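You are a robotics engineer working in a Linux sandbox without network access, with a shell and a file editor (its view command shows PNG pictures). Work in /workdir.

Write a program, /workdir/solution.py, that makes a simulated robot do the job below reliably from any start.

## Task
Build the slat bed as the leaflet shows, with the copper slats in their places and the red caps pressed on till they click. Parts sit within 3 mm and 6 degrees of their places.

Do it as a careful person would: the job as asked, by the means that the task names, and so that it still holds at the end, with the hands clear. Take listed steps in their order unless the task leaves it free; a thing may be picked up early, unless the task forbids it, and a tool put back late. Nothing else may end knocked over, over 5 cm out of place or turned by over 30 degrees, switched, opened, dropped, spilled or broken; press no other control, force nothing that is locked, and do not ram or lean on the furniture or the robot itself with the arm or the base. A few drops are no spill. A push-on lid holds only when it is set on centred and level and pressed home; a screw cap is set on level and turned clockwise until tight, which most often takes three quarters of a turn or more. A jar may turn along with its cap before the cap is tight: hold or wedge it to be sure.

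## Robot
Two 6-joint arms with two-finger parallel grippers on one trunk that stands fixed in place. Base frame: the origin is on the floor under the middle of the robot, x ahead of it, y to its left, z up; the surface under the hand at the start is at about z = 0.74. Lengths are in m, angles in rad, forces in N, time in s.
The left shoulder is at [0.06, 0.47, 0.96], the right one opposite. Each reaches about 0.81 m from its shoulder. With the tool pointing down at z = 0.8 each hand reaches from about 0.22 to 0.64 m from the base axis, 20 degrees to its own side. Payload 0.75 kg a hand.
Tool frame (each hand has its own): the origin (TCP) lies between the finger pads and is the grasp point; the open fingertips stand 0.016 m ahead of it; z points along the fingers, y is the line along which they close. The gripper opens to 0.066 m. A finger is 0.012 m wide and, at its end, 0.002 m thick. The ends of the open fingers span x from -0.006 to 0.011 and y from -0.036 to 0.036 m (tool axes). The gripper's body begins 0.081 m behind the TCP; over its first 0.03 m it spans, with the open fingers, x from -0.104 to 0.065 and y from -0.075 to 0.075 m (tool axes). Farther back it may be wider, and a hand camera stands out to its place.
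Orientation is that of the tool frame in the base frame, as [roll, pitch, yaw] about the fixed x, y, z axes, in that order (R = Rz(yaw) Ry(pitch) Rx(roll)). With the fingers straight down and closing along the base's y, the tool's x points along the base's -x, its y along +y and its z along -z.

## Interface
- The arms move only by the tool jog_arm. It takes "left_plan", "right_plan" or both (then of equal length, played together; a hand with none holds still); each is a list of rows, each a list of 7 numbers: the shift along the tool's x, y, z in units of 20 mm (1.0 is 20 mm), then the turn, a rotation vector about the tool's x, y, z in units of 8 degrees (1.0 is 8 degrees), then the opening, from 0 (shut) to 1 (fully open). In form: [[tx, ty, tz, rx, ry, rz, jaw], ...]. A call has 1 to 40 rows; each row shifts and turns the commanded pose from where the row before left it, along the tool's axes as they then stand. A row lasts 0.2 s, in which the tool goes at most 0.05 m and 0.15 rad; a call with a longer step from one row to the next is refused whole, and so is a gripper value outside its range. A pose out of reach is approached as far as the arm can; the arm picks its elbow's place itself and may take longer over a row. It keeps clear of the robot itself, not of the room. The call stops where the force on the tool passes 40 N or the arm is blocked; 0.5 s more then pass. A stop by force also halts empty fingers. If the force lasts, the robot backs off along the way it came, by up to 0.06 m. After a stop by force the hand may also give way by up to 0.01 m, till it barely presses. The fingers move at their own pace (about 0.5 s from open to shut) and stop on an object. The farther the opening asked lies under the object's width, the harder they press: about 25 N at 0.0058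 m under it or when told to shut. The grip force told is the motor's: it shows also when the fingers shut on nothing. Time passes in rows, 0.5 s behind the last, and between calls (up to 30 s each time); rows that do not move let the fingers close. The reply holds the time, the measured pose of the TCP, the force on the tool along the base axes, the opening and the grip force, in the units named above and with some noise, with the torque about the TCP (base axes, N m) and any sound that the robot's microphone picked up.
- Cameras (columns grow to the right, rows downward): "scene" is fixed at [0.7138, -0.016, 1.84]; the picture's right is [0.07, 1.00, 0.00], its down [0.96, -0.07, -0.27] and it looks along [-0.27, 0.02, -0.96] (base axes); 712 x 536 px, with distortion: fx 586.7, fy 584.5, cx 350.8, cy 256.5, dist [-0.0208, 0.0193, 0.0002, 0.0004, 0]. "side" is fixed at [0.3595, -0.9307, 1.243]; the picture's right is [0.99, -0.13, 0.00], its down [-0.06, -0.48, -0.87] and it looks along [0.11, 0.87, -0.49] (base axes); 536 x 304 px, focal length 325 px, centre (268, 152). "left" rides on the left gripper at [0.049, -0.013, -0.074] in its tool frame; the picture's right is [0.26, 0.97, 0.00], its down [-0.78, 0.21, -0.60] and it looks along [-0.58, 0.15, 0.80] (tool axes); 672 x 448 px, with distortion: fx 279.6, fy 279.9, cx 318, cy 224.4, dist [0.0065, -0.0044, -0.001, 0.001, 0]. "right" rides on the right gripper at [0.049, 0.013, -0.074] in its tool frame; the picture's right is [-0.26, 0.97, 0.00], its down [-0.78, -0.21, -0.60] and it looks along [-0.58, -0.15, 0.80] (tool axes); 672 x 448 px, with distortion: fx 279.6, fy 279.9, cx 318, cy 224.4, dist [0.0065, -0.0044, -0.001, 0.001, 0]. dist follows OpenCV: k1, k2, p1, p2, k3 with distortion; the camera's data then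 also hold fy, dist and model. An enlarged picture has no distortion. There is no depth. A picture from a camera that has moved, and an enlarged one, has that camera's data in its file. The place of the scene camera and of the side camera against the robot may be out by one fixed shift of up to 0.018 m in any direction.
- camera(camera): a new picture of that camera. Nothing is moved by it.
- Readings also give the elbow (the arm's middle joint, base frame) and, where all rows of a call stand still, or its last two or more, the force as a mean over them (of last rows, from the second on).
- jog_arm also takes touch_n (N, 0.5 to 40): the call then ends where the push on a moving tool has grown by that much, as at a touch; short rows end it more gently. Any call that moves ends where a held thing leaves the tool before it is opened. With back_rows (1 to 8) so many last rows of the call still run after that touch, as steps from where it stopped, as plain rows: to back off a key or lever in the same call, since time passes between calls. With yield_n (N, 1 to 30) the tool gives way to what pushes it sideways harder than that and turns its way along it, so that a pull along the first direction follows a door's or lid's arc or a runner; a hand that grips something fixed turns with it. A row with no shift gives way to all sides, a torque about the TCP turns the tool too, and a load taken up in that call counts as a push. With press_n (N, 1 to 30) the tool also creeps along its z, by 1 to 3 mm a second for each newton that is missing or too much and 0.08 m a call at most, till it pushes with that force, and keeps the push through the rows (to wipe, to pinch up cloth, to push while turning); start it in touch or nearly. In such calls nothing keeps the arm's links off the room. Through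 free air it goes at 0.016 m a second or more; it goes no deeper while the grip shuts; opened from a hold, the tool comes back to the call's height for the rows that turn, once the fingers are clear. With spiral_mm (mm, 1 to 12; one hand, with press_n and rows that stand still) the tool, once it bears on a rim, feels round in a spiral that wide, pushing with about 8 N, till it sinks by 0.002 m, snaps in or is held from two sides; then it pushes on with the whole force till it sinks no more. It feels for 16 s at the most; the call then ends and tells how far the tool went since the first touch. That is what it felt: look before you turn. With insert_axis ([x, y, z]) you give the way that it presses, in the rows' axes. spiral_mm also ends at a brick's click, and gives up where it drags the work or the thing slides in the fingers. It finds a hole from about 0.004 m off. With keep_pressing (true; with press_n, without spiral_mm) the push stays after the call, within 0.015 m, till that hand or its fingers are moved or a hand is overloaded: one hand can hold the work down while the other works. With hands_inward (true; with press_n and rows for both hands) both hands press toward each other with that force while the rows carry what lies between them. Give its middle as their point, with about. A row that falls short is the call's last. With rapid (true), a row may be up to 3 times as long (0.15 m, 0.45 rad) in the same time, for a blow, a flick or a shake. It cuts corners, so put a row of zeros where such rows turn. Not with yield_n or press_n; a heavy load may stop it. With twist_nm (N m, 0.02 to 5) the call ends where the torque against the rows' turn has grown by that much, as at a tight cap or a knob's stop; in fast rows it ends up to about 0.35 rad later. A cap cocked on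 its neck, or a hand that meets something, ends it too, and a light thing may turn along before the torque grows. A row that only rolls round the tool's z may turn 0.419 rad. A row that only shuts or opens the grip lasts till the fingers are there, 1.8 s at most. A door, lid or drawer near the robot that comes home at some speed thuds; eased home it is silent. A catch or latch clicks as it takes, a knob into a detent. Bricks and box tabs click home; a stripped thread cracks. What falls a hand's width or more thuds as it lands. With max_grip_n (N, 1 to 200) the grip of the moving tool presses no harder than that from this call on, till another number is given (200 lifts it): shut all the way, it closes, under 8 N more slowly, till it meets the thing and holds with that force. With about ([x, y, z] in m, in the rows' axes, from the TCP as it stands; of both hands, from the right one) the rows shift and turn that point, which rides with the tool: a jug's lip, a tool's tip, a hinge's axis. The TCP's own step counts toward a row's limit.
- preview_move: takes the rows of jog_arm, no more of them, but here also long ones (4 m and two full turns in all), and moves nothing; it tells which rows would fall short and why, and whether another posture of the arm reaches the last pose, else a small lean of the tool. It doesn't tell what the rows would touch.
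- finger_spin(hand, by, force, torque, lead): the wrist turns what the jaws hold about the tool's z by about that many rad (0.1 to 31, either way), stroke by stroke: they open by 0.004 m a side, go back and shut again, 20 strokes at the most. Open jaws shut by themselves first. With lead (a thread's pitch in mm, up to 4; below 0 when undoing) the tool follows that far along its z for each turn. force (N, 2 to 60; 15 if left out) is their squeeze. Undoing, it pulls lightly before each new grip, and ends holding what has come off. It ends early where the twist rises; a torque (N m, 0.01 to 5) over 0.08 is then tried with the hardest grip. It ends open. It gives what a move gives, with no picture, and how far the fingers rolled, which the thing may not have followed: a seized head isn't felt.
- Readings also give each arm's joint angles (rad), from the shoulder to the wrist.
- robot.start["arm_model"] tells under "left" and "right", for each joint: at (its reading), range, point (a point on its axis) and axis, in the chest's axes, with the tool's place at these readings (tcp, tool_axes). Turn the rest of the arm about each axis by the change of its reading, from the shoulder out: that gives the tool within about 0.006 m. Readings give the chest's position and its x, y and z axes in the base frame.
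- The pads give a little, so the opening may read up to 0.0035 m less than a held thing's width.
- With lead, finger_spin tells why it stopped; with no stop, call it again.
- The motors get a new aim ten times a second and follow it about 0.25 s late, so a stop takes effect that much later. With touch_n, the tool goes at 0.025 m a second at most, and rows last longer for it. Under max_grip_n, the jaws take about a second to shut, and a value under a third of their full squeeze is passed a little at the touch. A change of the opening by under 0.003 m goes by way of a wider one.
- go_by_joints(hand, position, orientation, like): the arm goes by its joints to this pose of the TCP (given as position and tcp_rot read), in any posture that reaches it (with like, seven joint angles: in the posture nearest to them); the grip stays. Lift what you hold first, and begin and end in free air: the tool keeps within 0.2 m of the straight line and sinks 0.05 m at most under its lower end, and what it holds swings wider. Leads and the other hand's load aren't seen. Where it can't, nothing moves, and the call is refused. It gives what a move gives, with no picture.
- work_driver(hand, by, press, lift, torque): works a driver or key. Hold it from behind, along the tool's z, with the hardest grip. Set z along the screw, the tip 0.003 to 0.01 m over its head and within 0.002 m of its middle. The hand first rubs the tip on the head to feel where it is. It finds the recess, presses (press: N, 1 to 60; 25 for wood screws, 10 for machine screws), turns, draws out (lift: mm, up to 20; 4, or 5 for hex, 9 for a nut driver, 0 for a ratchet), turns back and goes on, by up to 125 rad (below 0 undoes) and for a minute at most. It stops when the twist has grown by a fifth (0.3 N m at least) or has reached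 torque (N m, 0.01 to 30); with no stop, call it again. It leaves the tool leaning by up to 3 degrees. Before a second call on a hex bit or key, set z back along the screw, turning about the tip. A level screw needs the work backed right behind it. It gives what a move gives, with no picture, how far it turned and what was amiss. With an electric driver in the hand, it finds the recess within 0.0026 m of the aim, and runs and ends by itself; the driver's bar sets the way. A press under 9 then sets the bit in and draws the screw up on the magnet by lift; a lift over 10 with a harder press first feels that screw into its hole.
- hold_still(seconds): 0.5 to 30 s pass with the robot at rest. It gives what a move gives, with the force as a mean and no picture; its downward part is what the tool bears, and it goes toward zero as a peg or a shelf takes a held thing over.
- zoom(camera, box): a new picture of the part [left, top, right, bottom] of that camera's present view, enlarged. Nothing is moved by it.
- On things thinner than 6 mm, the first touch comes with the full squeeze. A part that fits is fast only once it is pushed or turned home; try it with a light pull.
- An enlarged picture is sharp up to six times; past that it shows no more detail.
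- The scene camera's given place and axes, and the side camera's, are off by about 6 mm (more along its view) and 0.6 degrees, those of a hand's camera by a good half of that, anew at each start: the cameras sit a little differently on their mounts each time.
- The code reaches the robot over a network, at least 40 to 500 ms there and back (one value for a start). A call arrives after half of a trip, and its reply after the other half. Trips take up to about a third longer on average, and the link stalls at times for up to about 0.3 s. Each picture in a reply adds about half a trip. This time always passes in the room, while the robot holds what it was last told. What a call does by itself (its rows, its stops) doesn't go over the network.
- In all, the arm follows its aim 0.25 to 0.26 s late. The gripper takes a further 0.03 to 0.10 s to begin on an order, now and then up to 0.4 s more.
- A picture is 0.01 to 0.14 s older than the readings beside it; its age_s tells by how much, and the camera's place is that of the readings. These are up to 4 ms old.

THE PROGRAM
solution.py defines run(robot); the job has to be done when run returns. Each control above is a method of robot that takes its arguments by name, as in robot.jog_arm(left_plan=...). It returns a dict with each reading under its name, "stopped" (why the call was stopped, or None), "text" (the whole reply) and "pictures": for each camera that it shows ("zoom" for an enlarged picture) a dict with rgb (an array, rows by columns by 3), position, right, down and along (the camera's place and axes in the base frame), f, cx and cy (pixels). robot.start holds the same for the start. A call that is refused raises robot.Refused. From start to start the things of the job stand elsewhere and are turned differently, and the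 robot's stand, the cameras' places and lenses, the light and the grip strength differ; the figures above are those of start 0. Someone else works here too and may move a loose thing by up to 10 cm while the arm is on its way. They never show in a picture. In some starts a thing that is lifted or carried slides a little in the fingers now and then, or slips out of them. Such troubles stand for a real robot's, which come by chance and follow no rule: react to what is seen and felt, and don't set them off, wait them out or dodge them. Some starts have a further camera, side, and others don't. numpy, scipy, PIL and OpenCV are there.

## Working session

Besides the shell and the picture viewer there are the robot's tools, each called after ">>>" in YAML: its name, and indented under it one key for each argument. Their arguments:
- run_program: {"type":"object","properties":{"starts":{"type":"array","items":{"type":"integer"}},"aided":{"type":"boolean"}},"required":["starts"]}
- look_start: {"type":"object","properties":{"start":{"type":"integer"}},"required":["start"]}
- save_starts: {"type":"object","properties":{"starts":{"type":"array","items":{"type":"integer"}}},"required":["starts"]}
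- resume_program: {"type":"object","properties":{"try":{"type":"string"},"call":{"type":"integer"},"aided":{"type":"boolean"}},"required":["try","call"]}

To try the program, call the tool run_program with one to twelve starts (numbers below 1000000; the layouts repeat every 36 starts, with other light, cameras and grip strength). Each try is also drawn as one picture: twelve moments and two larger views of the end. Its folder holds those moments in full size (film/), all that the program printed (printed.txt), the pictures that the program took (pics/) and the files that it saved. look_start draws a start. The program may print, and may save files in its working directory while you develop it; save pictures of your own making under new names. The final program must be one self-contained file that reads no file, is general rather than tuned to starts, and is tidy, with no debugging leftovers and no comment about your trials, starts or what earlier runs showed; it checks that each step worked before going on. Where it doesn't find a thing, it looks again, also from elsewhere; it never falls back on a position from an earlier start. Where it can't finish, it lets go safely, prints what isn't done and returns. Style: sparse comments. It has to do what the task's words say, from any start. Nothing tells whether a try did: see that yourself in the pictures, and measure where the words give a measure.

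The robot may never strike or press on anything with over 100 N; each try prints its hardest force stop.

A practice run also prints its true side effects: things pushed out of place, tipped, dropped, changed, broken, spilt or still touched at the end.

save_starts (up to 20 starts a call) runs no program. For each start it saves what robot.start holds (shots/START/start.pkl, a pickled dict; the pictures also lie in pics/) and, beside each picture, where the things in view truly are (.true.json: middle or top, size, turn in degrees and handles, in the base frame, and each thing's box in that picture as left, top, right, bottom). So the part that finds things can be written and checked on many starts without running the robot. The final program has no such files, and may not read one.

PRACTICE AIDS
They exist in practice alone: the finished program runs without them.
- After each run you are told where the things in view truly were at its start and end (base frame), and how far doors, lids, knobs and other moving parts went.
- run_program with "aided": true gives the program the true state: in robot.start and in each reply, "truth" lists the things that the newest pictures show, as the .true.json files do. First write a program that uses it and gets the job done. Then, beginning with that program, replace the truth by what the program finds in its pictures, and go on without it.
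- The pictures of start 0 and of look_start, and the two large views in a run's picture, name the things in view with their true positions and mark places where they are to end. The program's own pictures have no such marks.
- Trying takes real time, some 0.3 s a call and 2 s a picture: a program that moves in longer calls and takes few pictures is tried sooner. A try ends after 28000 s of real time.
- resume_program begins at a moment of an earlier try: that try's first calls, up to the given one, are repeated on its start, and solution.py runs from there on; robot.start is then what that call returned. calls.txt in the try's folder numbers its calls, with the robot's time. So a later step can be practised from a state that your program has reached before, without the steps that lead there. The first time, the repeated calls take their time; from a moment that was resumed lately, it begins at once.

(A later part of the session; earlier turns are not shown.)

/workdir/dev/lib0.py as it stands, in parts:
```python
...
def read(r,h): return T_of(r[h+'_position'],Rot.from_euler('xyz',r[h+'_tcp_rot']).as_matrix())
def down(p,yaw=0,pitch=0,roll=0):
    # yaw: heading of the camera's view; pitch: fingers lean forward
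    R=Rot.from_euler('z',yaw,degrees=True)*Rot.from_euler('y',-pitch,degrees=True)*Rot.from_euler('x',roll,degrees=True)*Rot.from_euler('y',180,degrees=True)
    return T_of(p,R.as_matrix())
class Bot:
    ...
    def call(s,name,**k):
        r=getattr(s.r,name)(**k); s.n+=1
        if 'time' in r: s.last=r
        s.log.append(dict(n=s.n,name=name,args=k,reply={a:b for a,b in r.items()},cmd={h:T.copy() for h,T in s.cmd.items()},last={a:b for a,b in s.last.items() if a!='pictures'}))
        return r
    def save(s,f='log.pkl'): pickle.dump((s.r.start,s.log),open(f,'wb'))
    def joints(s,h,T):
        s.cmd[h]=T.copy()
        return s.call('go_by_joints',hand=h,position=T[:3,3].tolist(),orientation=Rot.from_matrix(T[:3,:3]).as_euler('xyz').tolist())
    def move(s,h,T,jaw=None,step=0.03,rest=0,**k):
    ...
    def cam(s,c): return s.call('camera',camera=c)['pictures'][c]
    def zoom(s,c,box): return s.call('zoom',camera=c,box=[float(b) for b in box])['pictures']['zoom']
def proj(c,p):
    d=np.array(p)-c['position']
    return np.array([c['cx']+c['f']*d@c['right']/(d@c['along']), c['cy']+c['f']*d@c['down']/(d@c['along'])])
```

```bash
cd /workdir; cat > dev/kin.py <<'E'
import numpy as np
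from scipy.spatial.transform import Rotation as Rot
J=[0,1,3,4,5,6]
class Kin:
    def __init__(s,m,chest):
        s.q0=np.array(m['at'])[J]; s.pt=np.array(m['point'])[J]+chest; s.ax=np.array(m['axis'])[J]; s.ax/=np.linalg.norm(s.ax,axis=1)[:,None]
        s.T0=np.eye(4); s.T0[:3,:3]=Rot.from_matrix(np.array(m['tool_axes']).T).as_matrix(); s.T0[:3,3]=np.array(m['tcp'])+chest
        s.rng=np.array(m['range'])[J]
    def fk(s,q,jac=False):
        T=np.eye(4); A=[];P=[]
        for a,p,d in zip(s.ax,s.pt,q-s.q0):
            A.append(T[:3,:3]@a); P.append(T[:3,:3]@p+T[:3,3])
            E=np.eye(4); E[:3,:3]=Rot.from_rotvec(a*d).as_matrix(); E[:3,3]=p-E[:3,:3]@p; T=T@E
        T=T@s.T0
        if not jac: return T
        A=np.array(A);P=np.array(P)
        return T,np.vstack([np.cross(A,T[:3,3]-P).T,A.T]),P
    def ik(s,T,q):
        q=np.array(q,float)
        for i in range(50):
            F,Jm,_=s.fk(q,True)
            e=np.r_[T[:3,3]-F[:3,3],Rot.from_matrix(T[:3,:3]@F[:3,:3].T).as_rotvec()]
            if np.abs(e).max()<1e-7: break
            d=np.linalg.solve(Jm.T@Jm+1e-8*np.eye(6),Jm.T@e); q+=d*min(1,0.3/np.abs(d).max())
        return q
E
cat > dev/an1.py <<'E'
import sys,pickle; sys.path.insert(0,'/workdir/dev')
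from lib0 import *; from kin import *
np.set_printoptions(suppress=True,linewidth=200)
st,log=pickle.load(open(sys.argv[1],'rb'))
h='right'; K=Kin(st['arm_model'][h],np.array(st['chest position']))
print(K.fk(np.zeros(6),True)[0].round(4)); print(K.fk(np.zeros(6),True)[2].round(4))
qp=None
for L in log:
    r=L['reply']; q=np.array(r[h+'_joint angles'])[J]; M=read(r,h)
    qi=K.ik(M,q); qc=K.ik(L['cmd'][h],q)
    if qp is None: qp=qi
    print(L['n'],((qi-q)*1000).round(0),'err',((qi-qc)*1000).round(1),'dq',((qi-qp)*1000).round(1)); qp=qi
E
python3 dev/an1.py runs/005_start0/log.pkl
```

```text
[[ 1.     -0.0011 -0.0009  0.1194]
 [ 0.0011  1.     -0.0001 -0.47  ]
 [ 0.0009  0.0001  1.      1.7597]
 [ 0.      0.      0.      1.    ]]
[[ 0.06   -0.47    0.9119]
 [ 0.06   -0.47    0.96  ]
 [ 0.1196 -0.47    1.26  ]
 [ 0.1195 -0.4701  1.4599]
 [ 0.1195 -0.47    1.56  ]
 [ 0.1195 -0.47    1.6648]]
1 [-0. -1.  2. -1. -1.  2.] err [-3.8 35.2 -1.8  0.5  6.6  6.3] dq [0. 0. 0. 0. 0. 0.]
2 [-1. -1.  0.  1. -0. -1.] err [-2.2 33.   0.1  2.1  5.8  3.4] dq [ 1.5 -2.2  1.9  1.6 -0.9 -2.9]
3 [-1. -1. -0.  1.  0. -1.] err [-1.  30.1  4.5  2.1  4.3  4.6] dq [ 0.  -0.1 -0.2 -0.   0.3  0. ]
4 [-1.  2. -2.  1.  2. -0.] err [ 0.1 27.8  7.5  2.6  4.3  4.6] dq [-0.   0.5 -1.6  0.5  1.9 -1.2]
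5 [-1.  1. -0. -0.  1. -1.] err [ 1.3 24.8 11.8  1.4  1.4  4.2] dq [ 0.  -0.2 -0.4 -1.3 -1.  -1.6]
6 [ 1.  1.  1. -1. -0.  1.] err [ 2.1 21.5 15.9  1.  -1.5  5.1] dq [-0.5 -0.5 -0.5 -0.3 -1.1 -0.3]
7 [ 1.  1. -1. -1.  1.  1.] err [ 1.3 24.8  9.3  1.   1.7  4.3] dq [ 0.4  0.5 -1.9  0.   1.4  0.4]
8 [ 1.  1. -1. -1.  2.  1.] err [-0.  27.6  3.9  1.   4.3  3. ] dq [-0.1  0.1 -0.8 -0.   0.7 -0.1]
9 [ 1.  1. -1. -1.  1.  1.] err [-1.  29.6  1.3  1.   4.8  2. ] dq [ 0.2 -0.8  2.1  0.  -1.2  0.2]
10 [ 1. -0.  1.  0. -0.  0.] err [-2.8 31.4  4.1  1.9  3.3 -0.2] dq [-0.6 -1.   7.3  0.9 -3.3 -0.9]
11 [ 1.  1.  1.  0. -0.  0.] err [-4.1 34.1 -0.7  1.9  5.4 -1.4] dq [ 0.  -0.1 -0.2 -0.   0.3  0. ]
12 [-0. -1.  1. -1. -0. -0.] err [-2.1 33.4  1.7  0.3  4.9 -0.9] dq [ 3.2 -3.5  6.9 -1.7 -2.3  1.7]
13 [-1.  2. -0. -0.  1. -1.] err [ 1.1 25.8 11.4  1.4  0.9  2. ] dq [-0.4  0.7 -4.   1.1  1.4 -0.7]
14 [-0.  1.  1. -1.  0. -0.] err [ 3.1 16.3 15.7  0.9 -3.3  6.3] dq [-1.6 -1.1 -9.6 -0.5  1.2  0.7]
15 [-0.  0.  1. -1.  0. -0.] err [-0.6 24.4  2.   0.9  2.3  2.5] dq [-0.2 -0.3  0.1 -0.   0.2 -0.2]
16 [-0.  1. -1.  0.  0. -2.] err [-4.  33.2  0.3  1.9  5.4 -3.3] dq [ 0.2  0.5 12.   1.  -2.3 -2.2]
17 [ 0. -0. -0. -2. -0.  1.] err [ 1.2  6.  11.2  0.  -0.2  4.7] dq [ -6.7   0.9 -35.4  -1.9  12.6  -3.8]
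18 [-1. -1.  0. -1. -0. -1.] err [-3.  33.6 -3.6  0.7  7.2 -4. ] dq [  7.6  -0.5  31.5   0.7 -10.8   3.2]
19 [-1.  1. -2. -0.  1.  1.] err [-1.9  4.2 12.8  1.6  1.1  4.3] dq [ -33.3   57.7 -129.2    0.9   52.4  -26.2]
20 [-1. -0.  1.  0.  0. -0.] err [-1.9 32.2 -4.7  1.9 11.4 -3.2] dq [ 34.4 -59.1 128.1   0.4 -48.3  26.9]
21 [-1. -1. -1.  0. -1. -0.] err [-3.6 29.7  0.   2.   9.1 -2.9] dq [ 0.  -0.5  1.6  0.1 -1.1  2. ]
22 [ 1. -2. -0. -1. -1.  1.] err [-3.4 26.9  4.3  0.9  6.  -2.4] dq [ 1.9 -0.9  1.1 -1.1 -1.9  2.2]
23 [ 1.  1. -1. -1. -1.  1.] err [-3.3 25.4  6.8  1.   5.  -2.3] dq [ 1.9  0.4 -0.7  0.1  0.3  1.8]
24 [ 1.  2.  0. -1. -0.  1.] err [-3.  24.1  8.9  1.   4.2 -2. ] dq [ 2.   0.6 -1.1  0.1  0.4  2. ]
25 [ 1.  2. -1. -1.  0.  1.] err [-1.2 26.4  4.8  1.   6.  -0.2] dq [ 0.1  0.4 -0.9  0.   0.6  0.1]
26 [ 1.  1.  1. -0. -1.  1.] err [ 0.4 27.3  2.9  1.3  5.6  1.3] dq [-0.1 -1.   1.4  0.2 -1.7 -0.2]
27 [ 1.  1.  0. -0. -1.  1.] err [ 2.1 29.1 -0.4  1.3  7.1  3.1] dq [ 0.  -0.1 -0.2 -0.   0.3  0. ]
28 [-0. -0. -0. -0. -2. -0.] err [ 3.1 30.1  2.9  1.3  2.8  4.1] dq [-0.7 -0.9  6.4 -0.  -5.5 -0.7]
29 [ 0. -1.  2. -1. -1.  0.] err [ 3.1 31.7  5.3  1.   0.2  6.1] dq [-1.8 -0.4  5.5 -0.2 -3.8  0.3]
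30 [ 0.  0.  0. -1. -1.  1.] err [ 1.8 33.4  2.1  0.9  1.7  4.9] dq [-3.  -0.2 -0.  -0.1  0.2 -3. ]
31 [ 0.  0.  0. -1. -1.  1.] err [-3.4 27.5 11.4  0.9 -1.7 -0.4] dq [ 0.  -0.1 -0.2 -0.   0.3  0. ]
32 [ 0. -0.  1. -1. -0. -1.] err [-1.3 21.2 16.8  0.7 -3.  -1.4] dq [ 7.3 -0.5 -4.2 -0.2  2.4  4.2]
33 [-1.  0. -1.  0. -1. -2.] err [ 2.1 27.8  2.8  1.8  2.4  2.9] dq [-1.8  0.7 -4.4  1.1  1.7 -0.9]
34 [-0. -1.  1.  0. -2.  0.] err [ 1.3 32.2 -0.2  2.   3.2  4. ] dq [-6.  -1.3  6.4  0.2 -2.9 -4.1]
35 [-2. -1.  1.  1.  1. -1.] err [-3.4 12.5 17.7  2.4 -3.6 -3.7] dq [ 12.5  -0.3 -14.1   0.4   5.7   9.6]
36 [-0. -0. -2.  1.  1.  1.] err [-0.4 32.9  0.2  2.1  5.8  4.2] dq [-14.2   1.   14.5  -0.3  -3.2  -9.3]
37 [ 0.  1. -1. -2.  2.  0.] err [-0.7  3.9 21.2  0.1 -7.5 -4.3] dq [ 50.2  31.7 -79.9  -2.   26.9  41.9]
38 [-0. -0.  1.  0. -1. -1.] err [-2.7 33.1  4.4  2.   1.3  3. ] dq [-52.5 -31.6  84.2   2.  -31.3 -43.2]
39 [ 1. -2.  1. -1. -0.  2.] err [-1.7 32.6  9.5  0.4 -2.1  5.4] dq [ 1.  -1.5  3.2 -1.6 -0.6  2.4]
40 [ 0.  0.  0. -0.  0. -0.] err [-2.3 33.5 10.8  1.5 -2.7  3.5] dq [-0.6 -0.  -0.6  1.1  2.3 -1.9]
41 [ 0. -0.  1. -0. -2. -0.] err [-2.1 31.9 13.5  1.5 -3.8  3.6] dq [ 0.1 -2.6  0.8  0.   1.8  0.1]
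42 [ 0.  1. -1. -1.  2.  0.] err [-2.  33.7  9.9  1.   0.8  3.8] dq [ 0.1  0.8 -5.5 -0.5  7.5  0.2]
43 [ 0. -1.  3. -0. -3. -0.] err [-2.2 31.1  9.9  1.5  0.6  3.5] dq [-0.2 -1.6  1.9  0.5 -3.1 -0.2]
44 [ 0. -1.  2. -0. -2. -0.] err [-2.2 29.9  7.7  1.5  4.   3.6] dq [ 0.  -0.2 -0.3 -0.   0.6  0. ]
45 [ 1.  1.  2. -0.  1.  0.] err [-1.7 28.8  5.3  1.6  7.5  4. ] dq [ 0.5 -0.1 -0.5  0.   0.6  0.5]
46 [ 1.  2. -0. -2.  1.  1.] err [-1.6 28.7  1.6  0.   7.5  4.6] dq [ 0.1  0.8 -1.8 -1.5 -2.9  0.6]
47 [ 0.  2. -3. -0.  1. -1.] err [-2.  27.9 -1.   1.1  8.9  3. ] dq [-0.4  0.2 -0.8  1.1 -1.4 -1.7]
48 [ 0.  0. -0. -1. -1. -1.] err [-1.9 25.6 -0.1  0.4  5.9  2.4] dq [ 0.2 -1.3  2.7 -0.7 -5.9 -0.6]
49 [ 0.  0.  1. -1. -1. -1.] err [-1.9 28.1  6.2  0.4 -2.9  2.3] dq [-0.1 -0.5  0.8 -0.  -0.3 -0.1]
50 [ 1. -0.  2. -1. -0. -0.] err [-1.5 30.7 11.2  0.3 -1.9  3.6] dq [ 0.4 -0.3 -0.7 -0.1  9.6  1.3]
51 [ 1.  1.  1. -1.  1.  0.] err [-1.4 28.   4.2  0.3  7.8  3.7] dq [ 0.1  0.1 -1.3  0.   1.1  0.1]
52 [ 1.  0.  1. -1. -1.  0.] err [-1.2 24.3 -0.7  0.5  7.8  4.1] dq [ 0.3 -0.7  0.6  0.1 -8.5  0.4]
53 [ 0.  2. -3. -1.  3. -1.] err [-1.9 35.4  7.4  1.   1.6  2.9] dq [ -0.8   1.5 -10.8   0.5  22.4  -1.1]
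54 [ 1. -1.  1. -0.  0. -0.] err [-1.7 23.2 -0.7  1.6  6.9  3.3] dq [  0.3  -2.6  10.9   0.6 -23.3   0.3]
55 [-0. -0.  1. -1. -1.  1.] err [-0.4 36.1 10.5  1.  -2.2  4.5] dq [  1.2 -13.1 -49.8  -0.5  77.9   1.2]
56 [-0. -1.  1. -1.  1. -1.] err [-0.7  9.4 -2.9  1.   9.8  2.6] dq [ -0.3  -0.7  47.6  -0.  -75.   -1.9]
57 [-0.  1. -1. -1.  0. -1.] err [-0.5 10.8 -1.   1.   6.6  2.7] dq [ 0.2  1.4  1.8  0.  -3.3  0.2]
```

```bash
cd /workdir; cat > solution.py <<'E'
import sys; sys.path.insert(0,'/workdir/dev')
from lib0 import *
def look(b,h,pts,k=3):
    c=b.cam(h)
    for p in pts:
        u,v=proj(c,p); w,hh=336/k,224/k
        u=np.clip(u,w,672-w); v=np.clip(v,hh,448-hh)
        b.zoom(h,[u-w,v-hh,u+w,v+hh])
def run(robot):
    b=Bot(robot); h='right'
    b.joints('left',down([0.35,0.35,1.0]))
    b.joints(h,down([0.485,-0.10,0.90],-90,15))
    look(b,h,[[0.485,-0.217,0.77],[0.36,-0.217,0.77],[0.61,-0.217,0.77]])
    b.joints(h,down([0.38,-0.13,0.86],-90,25))
    look(b,h,[[0.36,-0.217,0.77],[0.42,-0.217,0.77]],4)
    b.joints(h,down([0.44,-0.03,0.90],36,0))
    look(b,h,[[0.448+0.12,-0.006+0.088,0.78]],3)
    b.joints(h,down([0.43,-0.0,0.86],180+36-360,10))
    look(b,h,[[0.448-0.12+0.035,-0.006-0.088-0.048,0.78],[0.448-0.12-0.035,-0.006-0.088+0.048,0.78]],4)
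    b.joints(h,down([0.42,-0.46,0.84],0,0))
    look(b,h,[[0.47,-0.49,0.75],[0.45,-0.407,0.76]],5)
    b.joints(h,down([0.30,-0.45,1.0],0,0))
    h='left'
    b.joints(h,down([0.44,0.11,0.86],90,20))
    look(b,h,[[0.475,0.203,0.77],[0.40,0.203,0.77]],3)
    b.joints(h,down([0.477,0.333,0.85],0,0))
    look(b,h,[[0.477,0.333,0.789]],2)
    b.move(h,b.cmd[h],jaw=0.25,rest=2)
    look(b,h,[[0.477,0.333,0.789]],2)
    b.move(h,b.cmd[h],jaw=0.04,rest=2)
    look(b,h,[])
    b.save()
E
```

```text
(no output)
```

>>> run_program:
  starts: [0]

```text
start 0: the program crashed; ended at 1 s after 2 calls; force stops 0; side effects: none; picture: runs/006_start0/film.png
truly, at the start (base frame, m): slat frame middle [0.448, -0.006, 0.773], turned -144.0 degrees; slag pan middle [0.537, -0.407, 0.755], turned 0.0 degrees; slat comb middle [0.485, -0.217, 0.768], turned 0.0 degrees; slat comb middle [0.485, -0.247, 0.768], turned 0.0 degrees; steel slat middle [0.477, 0.333, 0.769], turned -1.0 degrees; steel slat middle [0.477, 0.307, 0.769], turned -1.0 degrees; copper slat middle [0.479, 0.437, 0.769], turned -1.0 degrees; steel slat middle [0.476, 0.281, 0.769], turned -1.0 degrees; copper slat middle [0.479, 0.411, 0.769], turned -1.0 degrees; copper slat middle [0.478, 0.385, 0.769], turned -1.0 degrees; steel slat middle [0.476, 0.255, 0.769], turned -1.0 degrees; copper slat middle [0.478, 0.359, 0.769], turned -1.0 degrees; steel slat middle [0.476, 0.229, 0.769], turned -1.0 degrees; steel slat middle [0.475, 0.203, 0.769], turned -1.0 degrees; fence middle [0.485, -0.29, 0.763], turned 0.0 degrees; fence middle [0.485, -0.335, 0.763], turned 0.0 degrees
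truly, at the end (base frame, m): slat frame middle [0.448, -0.006, 0.773], turned -144.0 degrees; slag pan middle [0.537, -0.407, 0.755], turned 0.0 degrees; slat comb middle [0.485, -0.217, 0.768], turned 0.0 degrees; slat comb middle [0.485, -0.247, 0.768], turned 0.0 degrees; steel slat middle [0.477, 0.333, 0.769], turned -1.0 degrees; steel slat middle [0.477, 0.307, 0.769], turned -1.0 degrees; copper slat middle [0.479, 0.437, 0.769], turned -1.0 degrees; steel slat middle [0.476, 0.281, 0.769], turned -1.0 degrees; copper slat middle [0.479, 0.411, 0.769], turned -1.0 degrees; copper slat middle [0.478, 0.385, 0.769], turned -1.0 degrees; steel slat middle [0.476, 0.255, 0.769], turned -1.0 degrees; copper slat middle [0.478, 0.359, 0.769], turned -1.0 degrees; steel slat middle [0.476, 0.229, 0.769], turned -1.0 degrees; steel slat middle [0.475, 0.203, 0.769], turned -1.0 degrees; fence middle [0.485, -0.29, 0.763], turned 0.0 degrees; fence middle [0.485, -0.335, 0.763], turned 0.0 degrees
Traceback (most recent call last):
  File "solution.py", line 12, in run
    b.joints(h,down([0.485,-0.10,0.90],-90,15))
    ~~~~~~~~^^^^^^^^^^^^^^^^^^^^^^^^^^^^^^^^^^^
  File "/workdir/dev/lib0.py", line 21, in joints
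    return s.call('go_by_joints',hand=h,position=T[:3,3].tolist(),orientation=Rot.from_matrix(T[:3,:3]).as_euler('xyz').tolist())
           ~~~~~~^^^^^^^^^^^^^^^^^^^^^^^^^^^^^^^^^^^^^^^^^^^^^^^^^^^^^^^^^^^^^^^^^^^^^^^^^^^^^^^^^^^^^^^^^^^^^^^^^^^^^^^^^^^^^^^^
  File "/workdir/dev/lib0.py", line 14, in call
    r=getattr(s.r,name)(**k); s.n+=1
Refused: it found no way there; nothing moved
```

```bash
cd /workdir; cat > dev/mont.py <<'E'
import sys,glob
from PIL import Image, ImageDraw
out=sys.argv[1]; nc=int(sys.argv[2]); sc=float(sys.argv[3]); fs=sys.argv[4:]
ims=[Image.open(f).convert('RGB') for f in fs]
ims=[i.resize((int(i.width*sc),int(i.height*sc)),Image.LANCZOS) for i in ims]
w=max(i.width for i in ims); h=max(i.height for i in ims)
W=Image.new('RGB',(w*nc,h*((len(ims)+nc-1)//nc)))
for k,(i,f) in enumerate(zip(ims,fs)):
    ImageDraw.Draw(i).text((3,3),f.split('/')[-1],fill=(255,255,0)); W.paste(i,((k%nc)*w,(k//nc)*h))
W.save(out)
E
R=$(ls -d runs/* | tail -1); ls $R/pics/*.png | tail -n +5 | xargs -n1 basename | tr '\n' ' '; python3 dev/mont.py v/a.png 3 1 $(ls $R/pics/*.png | tail -n +5 | head -12);  python3 dev/mont.py v/b.png 3 1 $(ls $R/pics/*.png | tail -n +17 | head -12)
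```

```text
basename: missing operand
Try 'basename --help' for more information.
Traceback (most recent call last):
  File "/workdir/dev/mont.py", line 6, in <module>
    w=max(i.width for i in ims); h=max(i.height for i in ims)
ValueError: max() iterable argument is empty
Traceback (most recent call last):
  File "/workdir/dev/mont.py", line 6, in <module>
    w=max(i.width for i in ims); h=max(i.height for i in ims)
ValueError: max() iterable argument is empty
```

View /workdir/v/a.png

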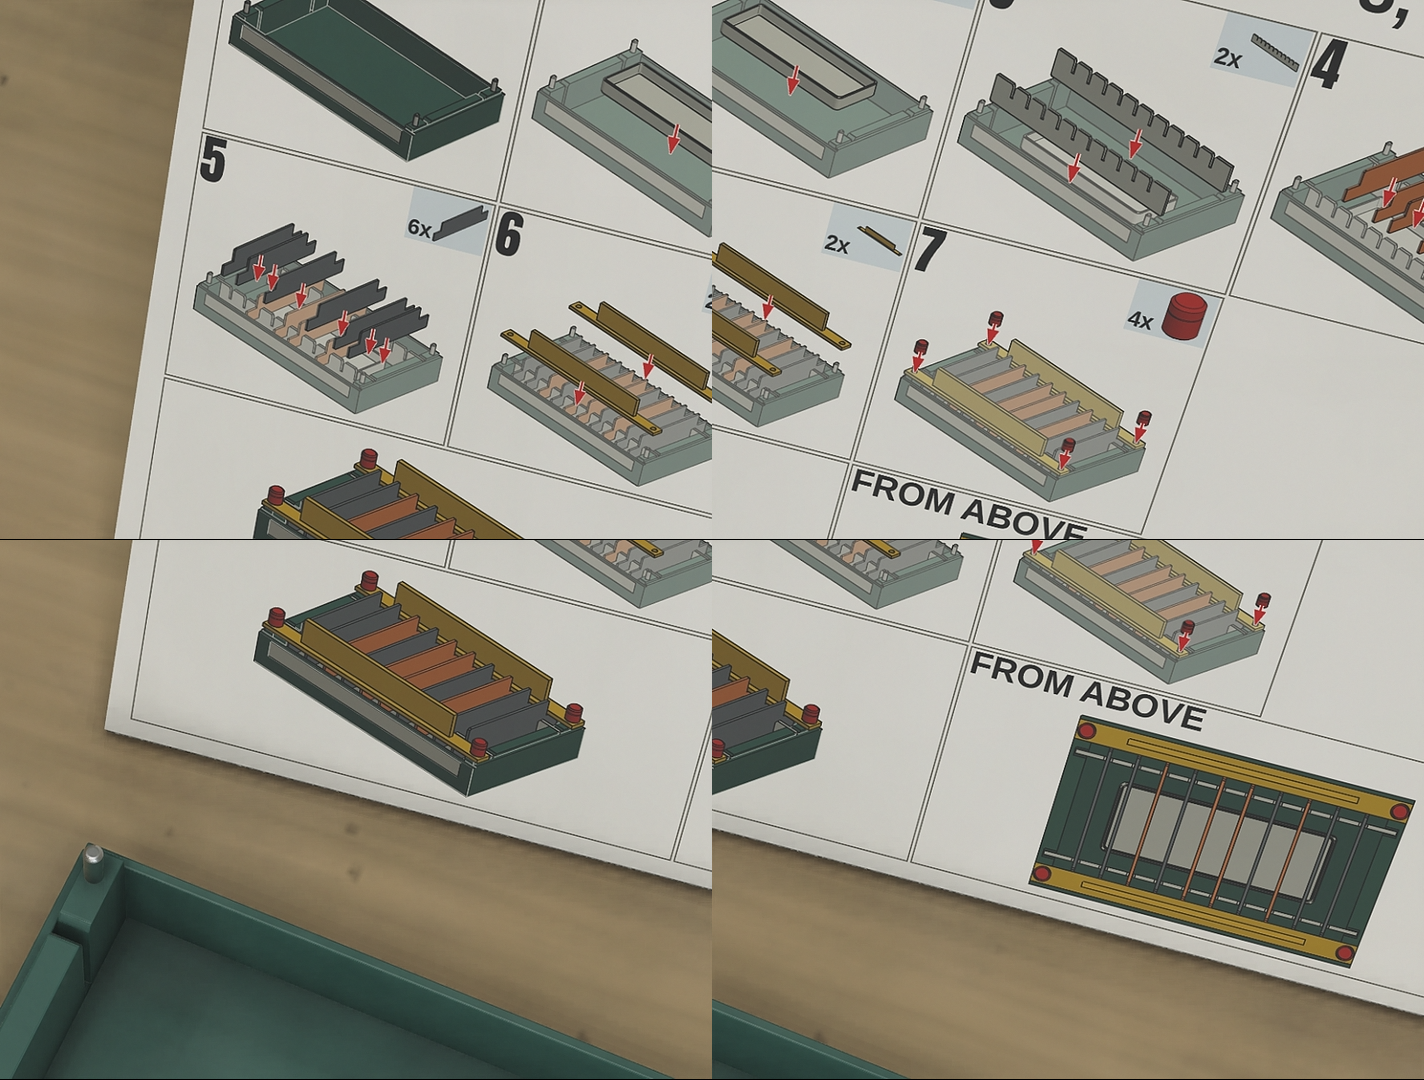

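View /workdir/v/b.png

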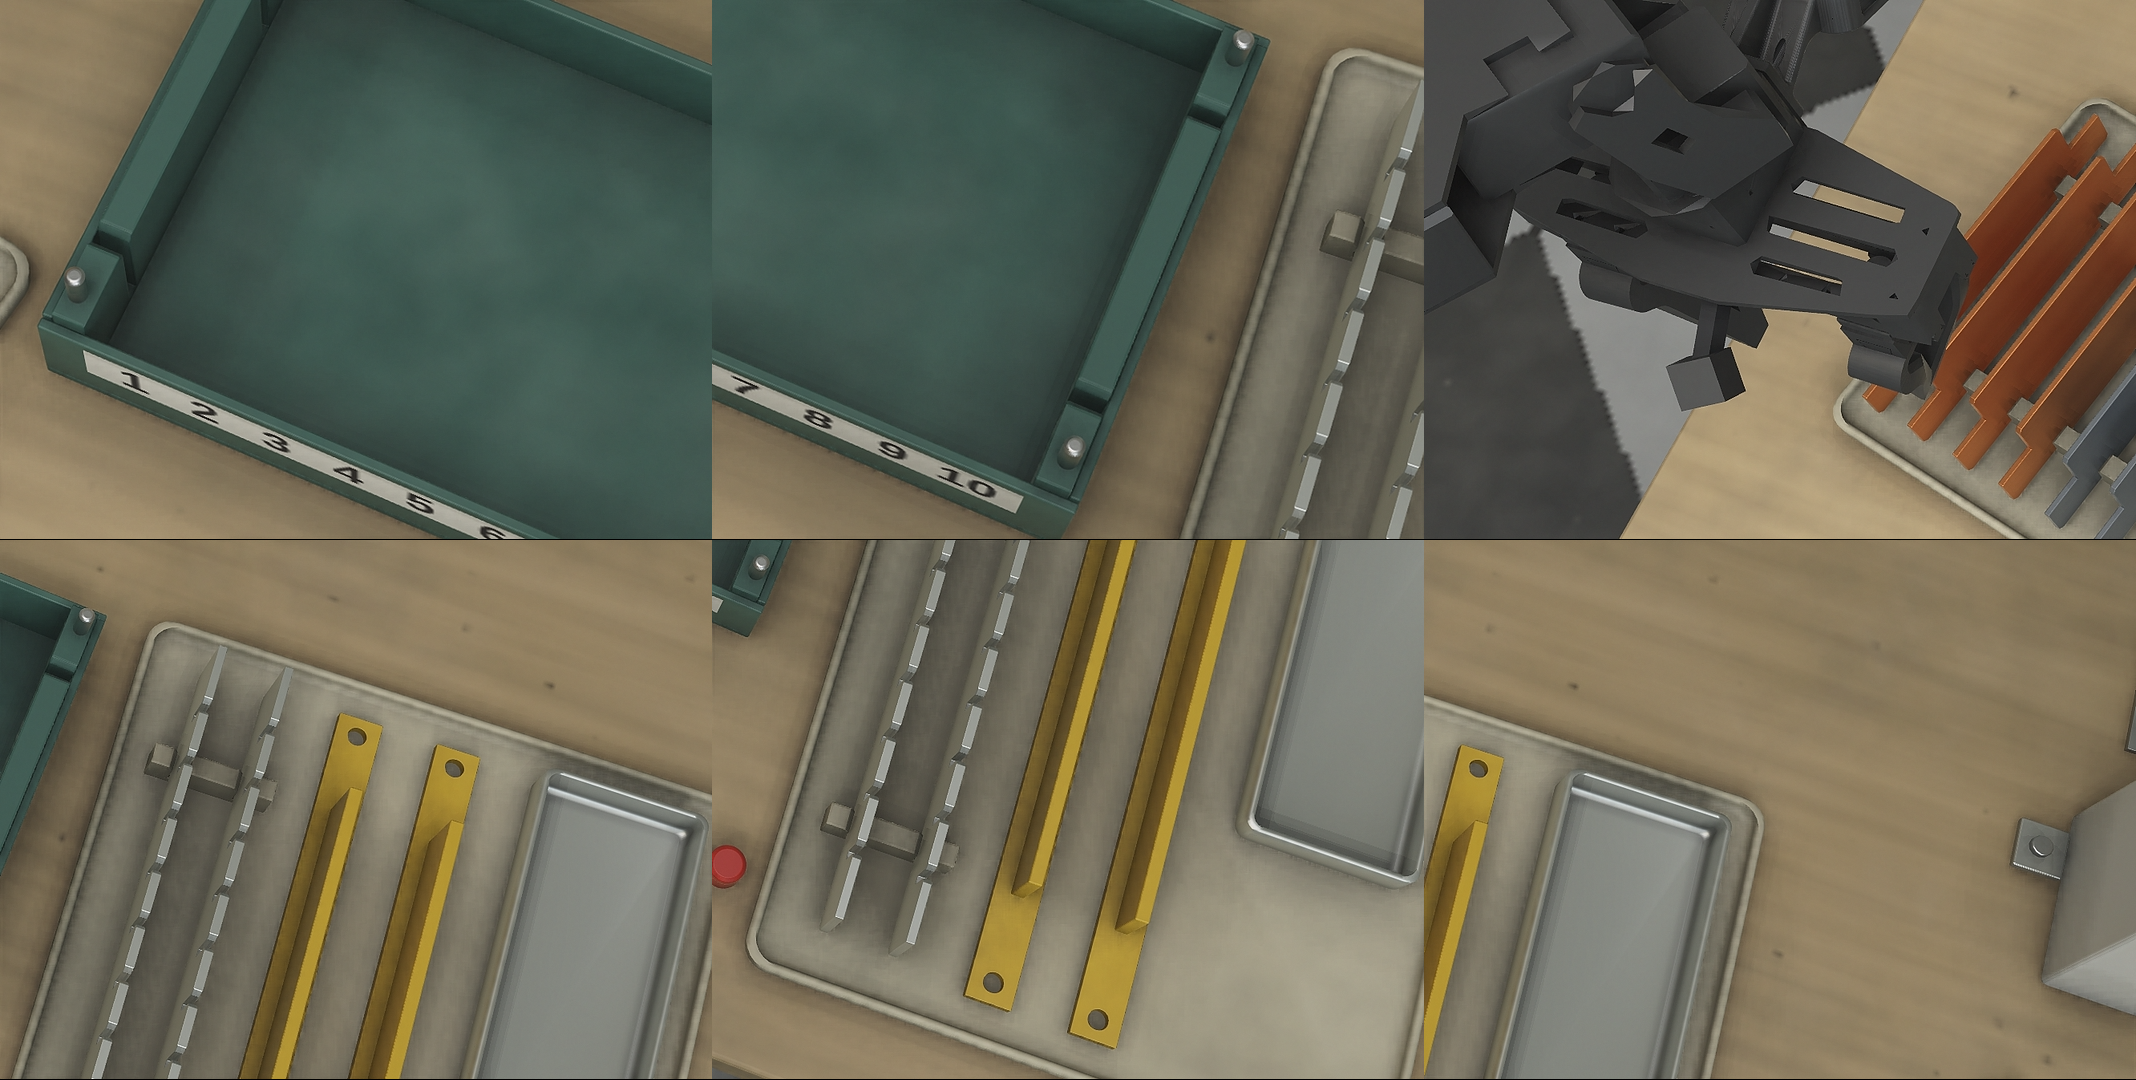

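```bash
cd /workdir; cat > dev/kin.py <<'E'
import numpy as np
from scipy.spatial.transform import Rotation as Rot
J=[0,1,3,4,5,6]
def Rz(a): c,s=np.cos(a),np.sin(a); return np.array([[c,-s,0],[s,c,0],[0,0,1.]])
def Ry(a): c,s=np.cos(a),np.sin(a); return np.array([[c,0,s],[0,1,0],[-s,0,c]])
OFF,L1,L2,L3=0.0596,0.3,0.3,0.1997
LO=np.array([-3.054,-1.815,0.035,-3.054,-1.83,-3.054]); HI=np.array([3.054,1.2217,3.106,3.054,2.199,3.054])
class Kin:
    def __init__(s,h):
        s.S=np.array([0.06,0.47 if h=='left' else -0.47,0.96]); s.sg=np.array([-1,1,1,-1,1,-1.]) if h=='left' else np.ones(6)
    def fk(s,q):
        A=Rz(q[0])@Ry(q[1]); B=A@Ry(q[2]); R=B@Rz(q[3])@Ry(q[4])@Rz(q[5])
        T=np.eye(4); T[:3,:3]=R; T[:3,3]=s.S+A@[OFF,0,L1]+B[:,2]*L2+R[:,2]*L3; return T
    def ik(s,T):
        w=T[:3,3]-L3*T[:3,2]-s.S; U=np.hypot(OFF,L1); d=np.linalg.norm(w); a0=np.arctan2(OFF,L1)
        c=(d*d-U*U-L2*L2)/(2*U*L2)
        if c>1: return None
        g=np.arccos(c); q1=np.arctan2(w[1],w[0])
        q2=np.arctan2(np.hypot(w[0],w[1]),w[2])-np.arctan2(L2*np.sin(g),U+L2*np.cos(g))-a0; q3=g+a0
        M=(Rz(q1)@Ry(q2+q3)).T@T[:3,:3]
        return np.array([q1,q2,q3,np.arctan2(M[1,2],M[0,2]),np.arccos(np.clip(M[2,2],-1,1)),np.arctan2(M[2,1],-M[2,0])])
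E
cat > dev/t.py <<'E'
import sys,pickle; sys.path.insert(0,'/workdir/dev')
from lib0 import *; from kin import *
np.set_printoptions(suppress=True,linewidth=200,precision=4)
for s in (0,6,18):
  d=pickle.load(open(f'shots/{s}/start.pkl','rb'))
  for h in ('left','right'):
    K=Kin(h); T=read(d,h); q=np.array(d[h+'_joint angles'])[J]*K.sg
    print(h,K.ik(T)-q,K.fk(q)[:3,3]-T[:3,3])
K=Kin('right')
for pitch in (0,10,20,30,40,50,60):
  for z in (0.78,0.83,0.88):
    for r in np.arange(0.5,0.85,0.002):
        q=K.ik(down([0.06+r,-0.47,z],0,pitch))
        if q is None or (q>HI).any() or (q<LO).any(): break
        ql=q
    print(pitch,z,round(r,3),ql)
E
python3 dev/t.py
```

```text
left [-0.0008 -0.0002 -0.0006  0.0004 -0.0014 -0.0012] [-0.0001  0.0004 -0.0003]
right [-0.0005  0.0003  0.      0.0004 -0.0003  0.0008] [-0.0002  0.0001  0.0002]
left [-0.0003  0.0004 -0.0002 -0.0007 -0.0004 -0.0019] [-0.0001  0.0003  0.0001]
right [-0.0002  0.0007 -0.001  -0.0002 -0.0003  0.0022] [-0.0003 -0.0002  0.0001]
left [ 0.0002 -0.001   0.0003  0.0001  0.0007  0.0009] [ 0.     -0.0003 -0.0004]
right [ 0.0007 -0.0006  0.0009 -0.0001 -0.0016  0.002 ] [ 0.0001 -0.0002  0.    ]
0 0.78 0.602 [0.     1.2078 0.4668 0.     1.467  0.    ]
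0 0.83 0.602 [0.     1.1821 0.3515 0.     1.608  0.    ]
0 0.88 0.594 [0.     1.0971 0.3538 0.     1.6907 0.    ]
10 0.78 0.636 [0.     1.2038 0.485  0.     1.2782 0.    ]
10 0.83 0.638 [0.     1.2116 0.3025 0.     1.453  0.    ]
10 0.88 0.63 [0.     1.1187 0.3209 0.     1.5274 0.    ]
20 0.78 0.67 [0.     1.2211 0.4805 0.     1.0909 0.    ]
20 0.83 0.672 [0.     1.2116 0.3325 0.     1.2484 0.    ]
20 0.88 0.666 [0.     1.1551 0.2785 0.     1.3589 0.    ]
30 0.78 0.698 [0.     1.2093 0.554  0.     0.8547 0.    ]
30 0.83 0.704 [0.     1.2194 0.366  0.     1.0326 0.    ]
30 0.88 0.7 [0.     1.1789 0.2802 0.     1.1589 0.    ]
40 0.78 0.5 [0.     1.1789 0.2802 0.     1.1589 0.    ]
40 0.83 0.73 [0.     1.1994 0.4728 0.     0.7713 0.    ]
40 0.88 0.73 [0.     1.1772 0.3505 0.     0.9159 0.    ]
50 0.78 0.5 [0.     1.1772 0.3505 0.     0.9159 0.    ]
50 0.83 0.5 [0.     1.1772 0.3505 0.     0.9159 0.    ]
50 0.88 0.5 [0.     1.1772 0.3505 0.     0.9159 0.    ]
60 0.78 0.5 [0.     1.1772 0.3505 0.     0.9159 0.    ]
60 0.83 0.5 [0.     1.1772 0.3505 0.     0.9159 0.    ]
60 0.88 0.5 [0.     1.1772 0.3505 0.     0.9159 0.    ]
```

```bash
cd /workdir; cat >> dev/lib0.py <<'E'
from kin import *
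def goto(b,h,T,jaw=None):
    K=Kin(h); qa=K.ik(b.cmd[h]); qb=K.ik(T)
    if qb is None or (qb>HI).any() or (qb<LO).any(): print('UNREACHABLE',T[:3,3],qb); return False
    if jaw is not None: b.jaw[h]=jaw
    n=1
    while True:
        P=[b.cmd[h]]+[K.fk(qa+(qb-qa)*(i+1)/n) for i in range(n)]
        D=[np.linalg.inv(A)@B for A,B in zip(P,P[1:])]
        if all(np.linalg.norm(d[:3,3])<0.04 and Rot.from_matrix(d[:3,:3]).magnitude()<0.14 for d in D): break
        n+=1
    rows=[[*map(float,d[:3,3]/0.02),*map(float,Rot.from_matrix(d[:3,:3]).as_rotvec(degrees=True)/8),b.jaw[h]] for d in D]
    b.cmd[h]=T.copy()
    for i in range(0,n,40):
        r=b.call('jog_arm',**{h+'_plan':rows[i:i+40]})
        if r['stopped']: print('STOP',r['stopped'])
    return True
def look(b,h,pts,k=3):
    c=b.cam(h)
    for p in pts:
        u,v=proj(c,p); w,hh=336/k,224/k
        u=np.clip(u,w,672-w); v=np.clip(v,hh,448-hh)
        b.zoom(h,[u-w,v-hh,u+w,v+hh])
E
cat > solution.py <<'E'
import sys; sys.path.insert(0,'/workdir/dev')
from lib0 import *
def run(robot):
    b=Bot(robot); h='right'
    b.joints('left',down([0.35,0.35,1.0])); b.joints('right',down([0.35,-0.1,1.0]))
    goto(b,h,down([0.45,-0.15,0.89],-90,15))
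    look(b,h,[[0.45,-0.217,0.77]])
    goto(b,h,down([0.36,-0.16,0.85],-90,25))
    look(b,h,[[0.36,-0.217,0.77]],3)
    goto(b,h,down([0.44,-0.03,0.90],36,10))
    look(b,h,[[0.448+0.12,-0.006+0.088,0.78]],3)
    goto(b,h,down([0.37,-0.06,0.88],36+160,10))
    look(b,h,[[0.448-0.12+0.035,-0.006-0.088-0.048,0.78],[0.448-0.12-0.035,-0.006-0.088+0.048,0.78]],4)
    goto(b,h,down([0.37,-0.3,0.95],0,0))
    goto(b,h,down([0.42,-0.46,0.83],0,0))
    look(b,h,[[0.47,-0.49,0.75],[0.45,-0.407,0.76]],5)
    goto(b,h,down([0.30,-0.45,1.0],0,0))
    h='left'
    goto(b,h,down([0.40,0.2,0.98],90,20))
    goto(b,h,down([0.41,0.16,0.86],90,20))
    look(b,h,[[0.475,0.203,0.77],[0.40,0.203,0.77]],3)
    goto(b,h,down([0.477,0.333,0.90],0,0))
    goto(b,h,down([0.477,0.333,0.85],0,0))
    look(b,h,[[0.477,0.333,0.789]],2)
    b.move(h,b.cmd[h],jaw=0.25,rest=2)
    look(b,h,[[0.477,0.333,0.789]],2)
    b.move(h,b.cmd[h],jaw=0.04,rest=2)
    look(b,h,[])
    b.save()
E
```

```text
(no output)
```

>>> run_program:
  starts: [0]

```text
start 0: the program ran to its end; ended at 37 s after 35 calls; force stops 0; side effects: none; picture: runs/007_start0/film.png
truly, at the start (base frame, m): slat frame middle [0.448, -0.006, 0.773], turned -144.0 degrees; slag pan middle [0.537, -0.407, 0.755], turned 0.0 degrees; slat comb middle [0.485, -0.217, 0.768], turned 0.0 degrees; slat comb middle [0.485, -0.247, 0.768], turned 0.0 degrees; steel slat middle [0.477, 0.333, 0.769], turned -1.0 degrees; steel slat middle [0.477, 0.307, 0.769], turned -1.0 degrees; copper slat middle [0.479, 0.437, 0.769], turned -1.0 degrees; steel slat middle [0.476, 0.281, 0.769], turned -1.0 degrees; copper slat middle [0.479, 0.411, 0.769], turned -1.0 degrees; copper slat middle [0.478, 0.385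, 0.769], turned -1.0 degrees; steel slat middle [0.476, 0.255, 0.769], turned -1.0 degrees; copper slat middle [0.478, 0.359, 0.769], turned -1.0 degrees; steel slat middle [0.476, 0.229, 0.769], turned -1.0 degrees; steel slat middle [0.475, 0.203, 0.769], turned -1.0 degrees; fence middle [0.485, -0.29, 0.763], turned 0.0 degrees; fence middle [0.485, -0.335, 0.763], turned 0.0 degrees
truly, at the end (base frame, m): slat frame middle [0.448, -0.006, 0.773], turned -144.0 degrees; slag pan middle [0.537, -0.407, 0.755], turned 0.0 degrees; slat comb middle [0.485, -0.217, 0.768], turned 0.0 degrees; slat comb middle [0.485, -0.247, 0.768], turned 0.0 degrees; steel slat middle [0.477, 0.333, 0.769], turned -1.0 degrees; steel slat middle [0.477, 0.307, 0.769], turned -1.0 degrees; copper slat middle [0.479, 0.437, 0.769], turned -1.0 degrees; steel slat middle [0.476, 0.281, 0.769], turned -1.0 degrees; copper slat middle [0.479, 0.411, 0.769], turned -1.0 degrees; copper slat middle [0.478, 0.385, 0.769], turned -1.0 degrees; steel slat middle [0.476, 0.255, 0.769], turned -1.0 degrees; copper slat middle [0.478, 0.359, 0.769], turned -1.0 degrees; steel slat middle [0.476, 0.229, 0.769], turned -1.0 degrees; steel slat middle [0.475, 0.203, 0.769], turned -1.0 degrees; fence middle [0.485, -0.29, 0.763], turned 0.0 degrees; fence middle [0.485, -0.335, 0.763], turned 0.0 degrees
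```

```bash
cd /workdir; R=$(ls -d runs/* | tail -1); ls $R/pics/*.png | tail -n +5 | xargs -n1 basename | tr '\n' ' '; python3 dev/mont.py v/a.png 3 1 $(ls $R/pics/*.png | tail -n +5 | head -12);  python3 dev/mont.py v/b.png 3 1 $(ls $R/pics/*.png | tail -n +17 | head -12)
```

```text
005_right.png 006_zoom.png 008_right.png 009_zoom.png 012_right.png 013_zoom.png 015_right.png 016_zoom.png 018_zoom.png 022_right.png 023_zoom.png 024_zoom.png 029_left.png 030_zoom.png 031_zoom.png 035_left.png 036_zoom.png 038_left.png 039_zoom.png 041_left.png 
```

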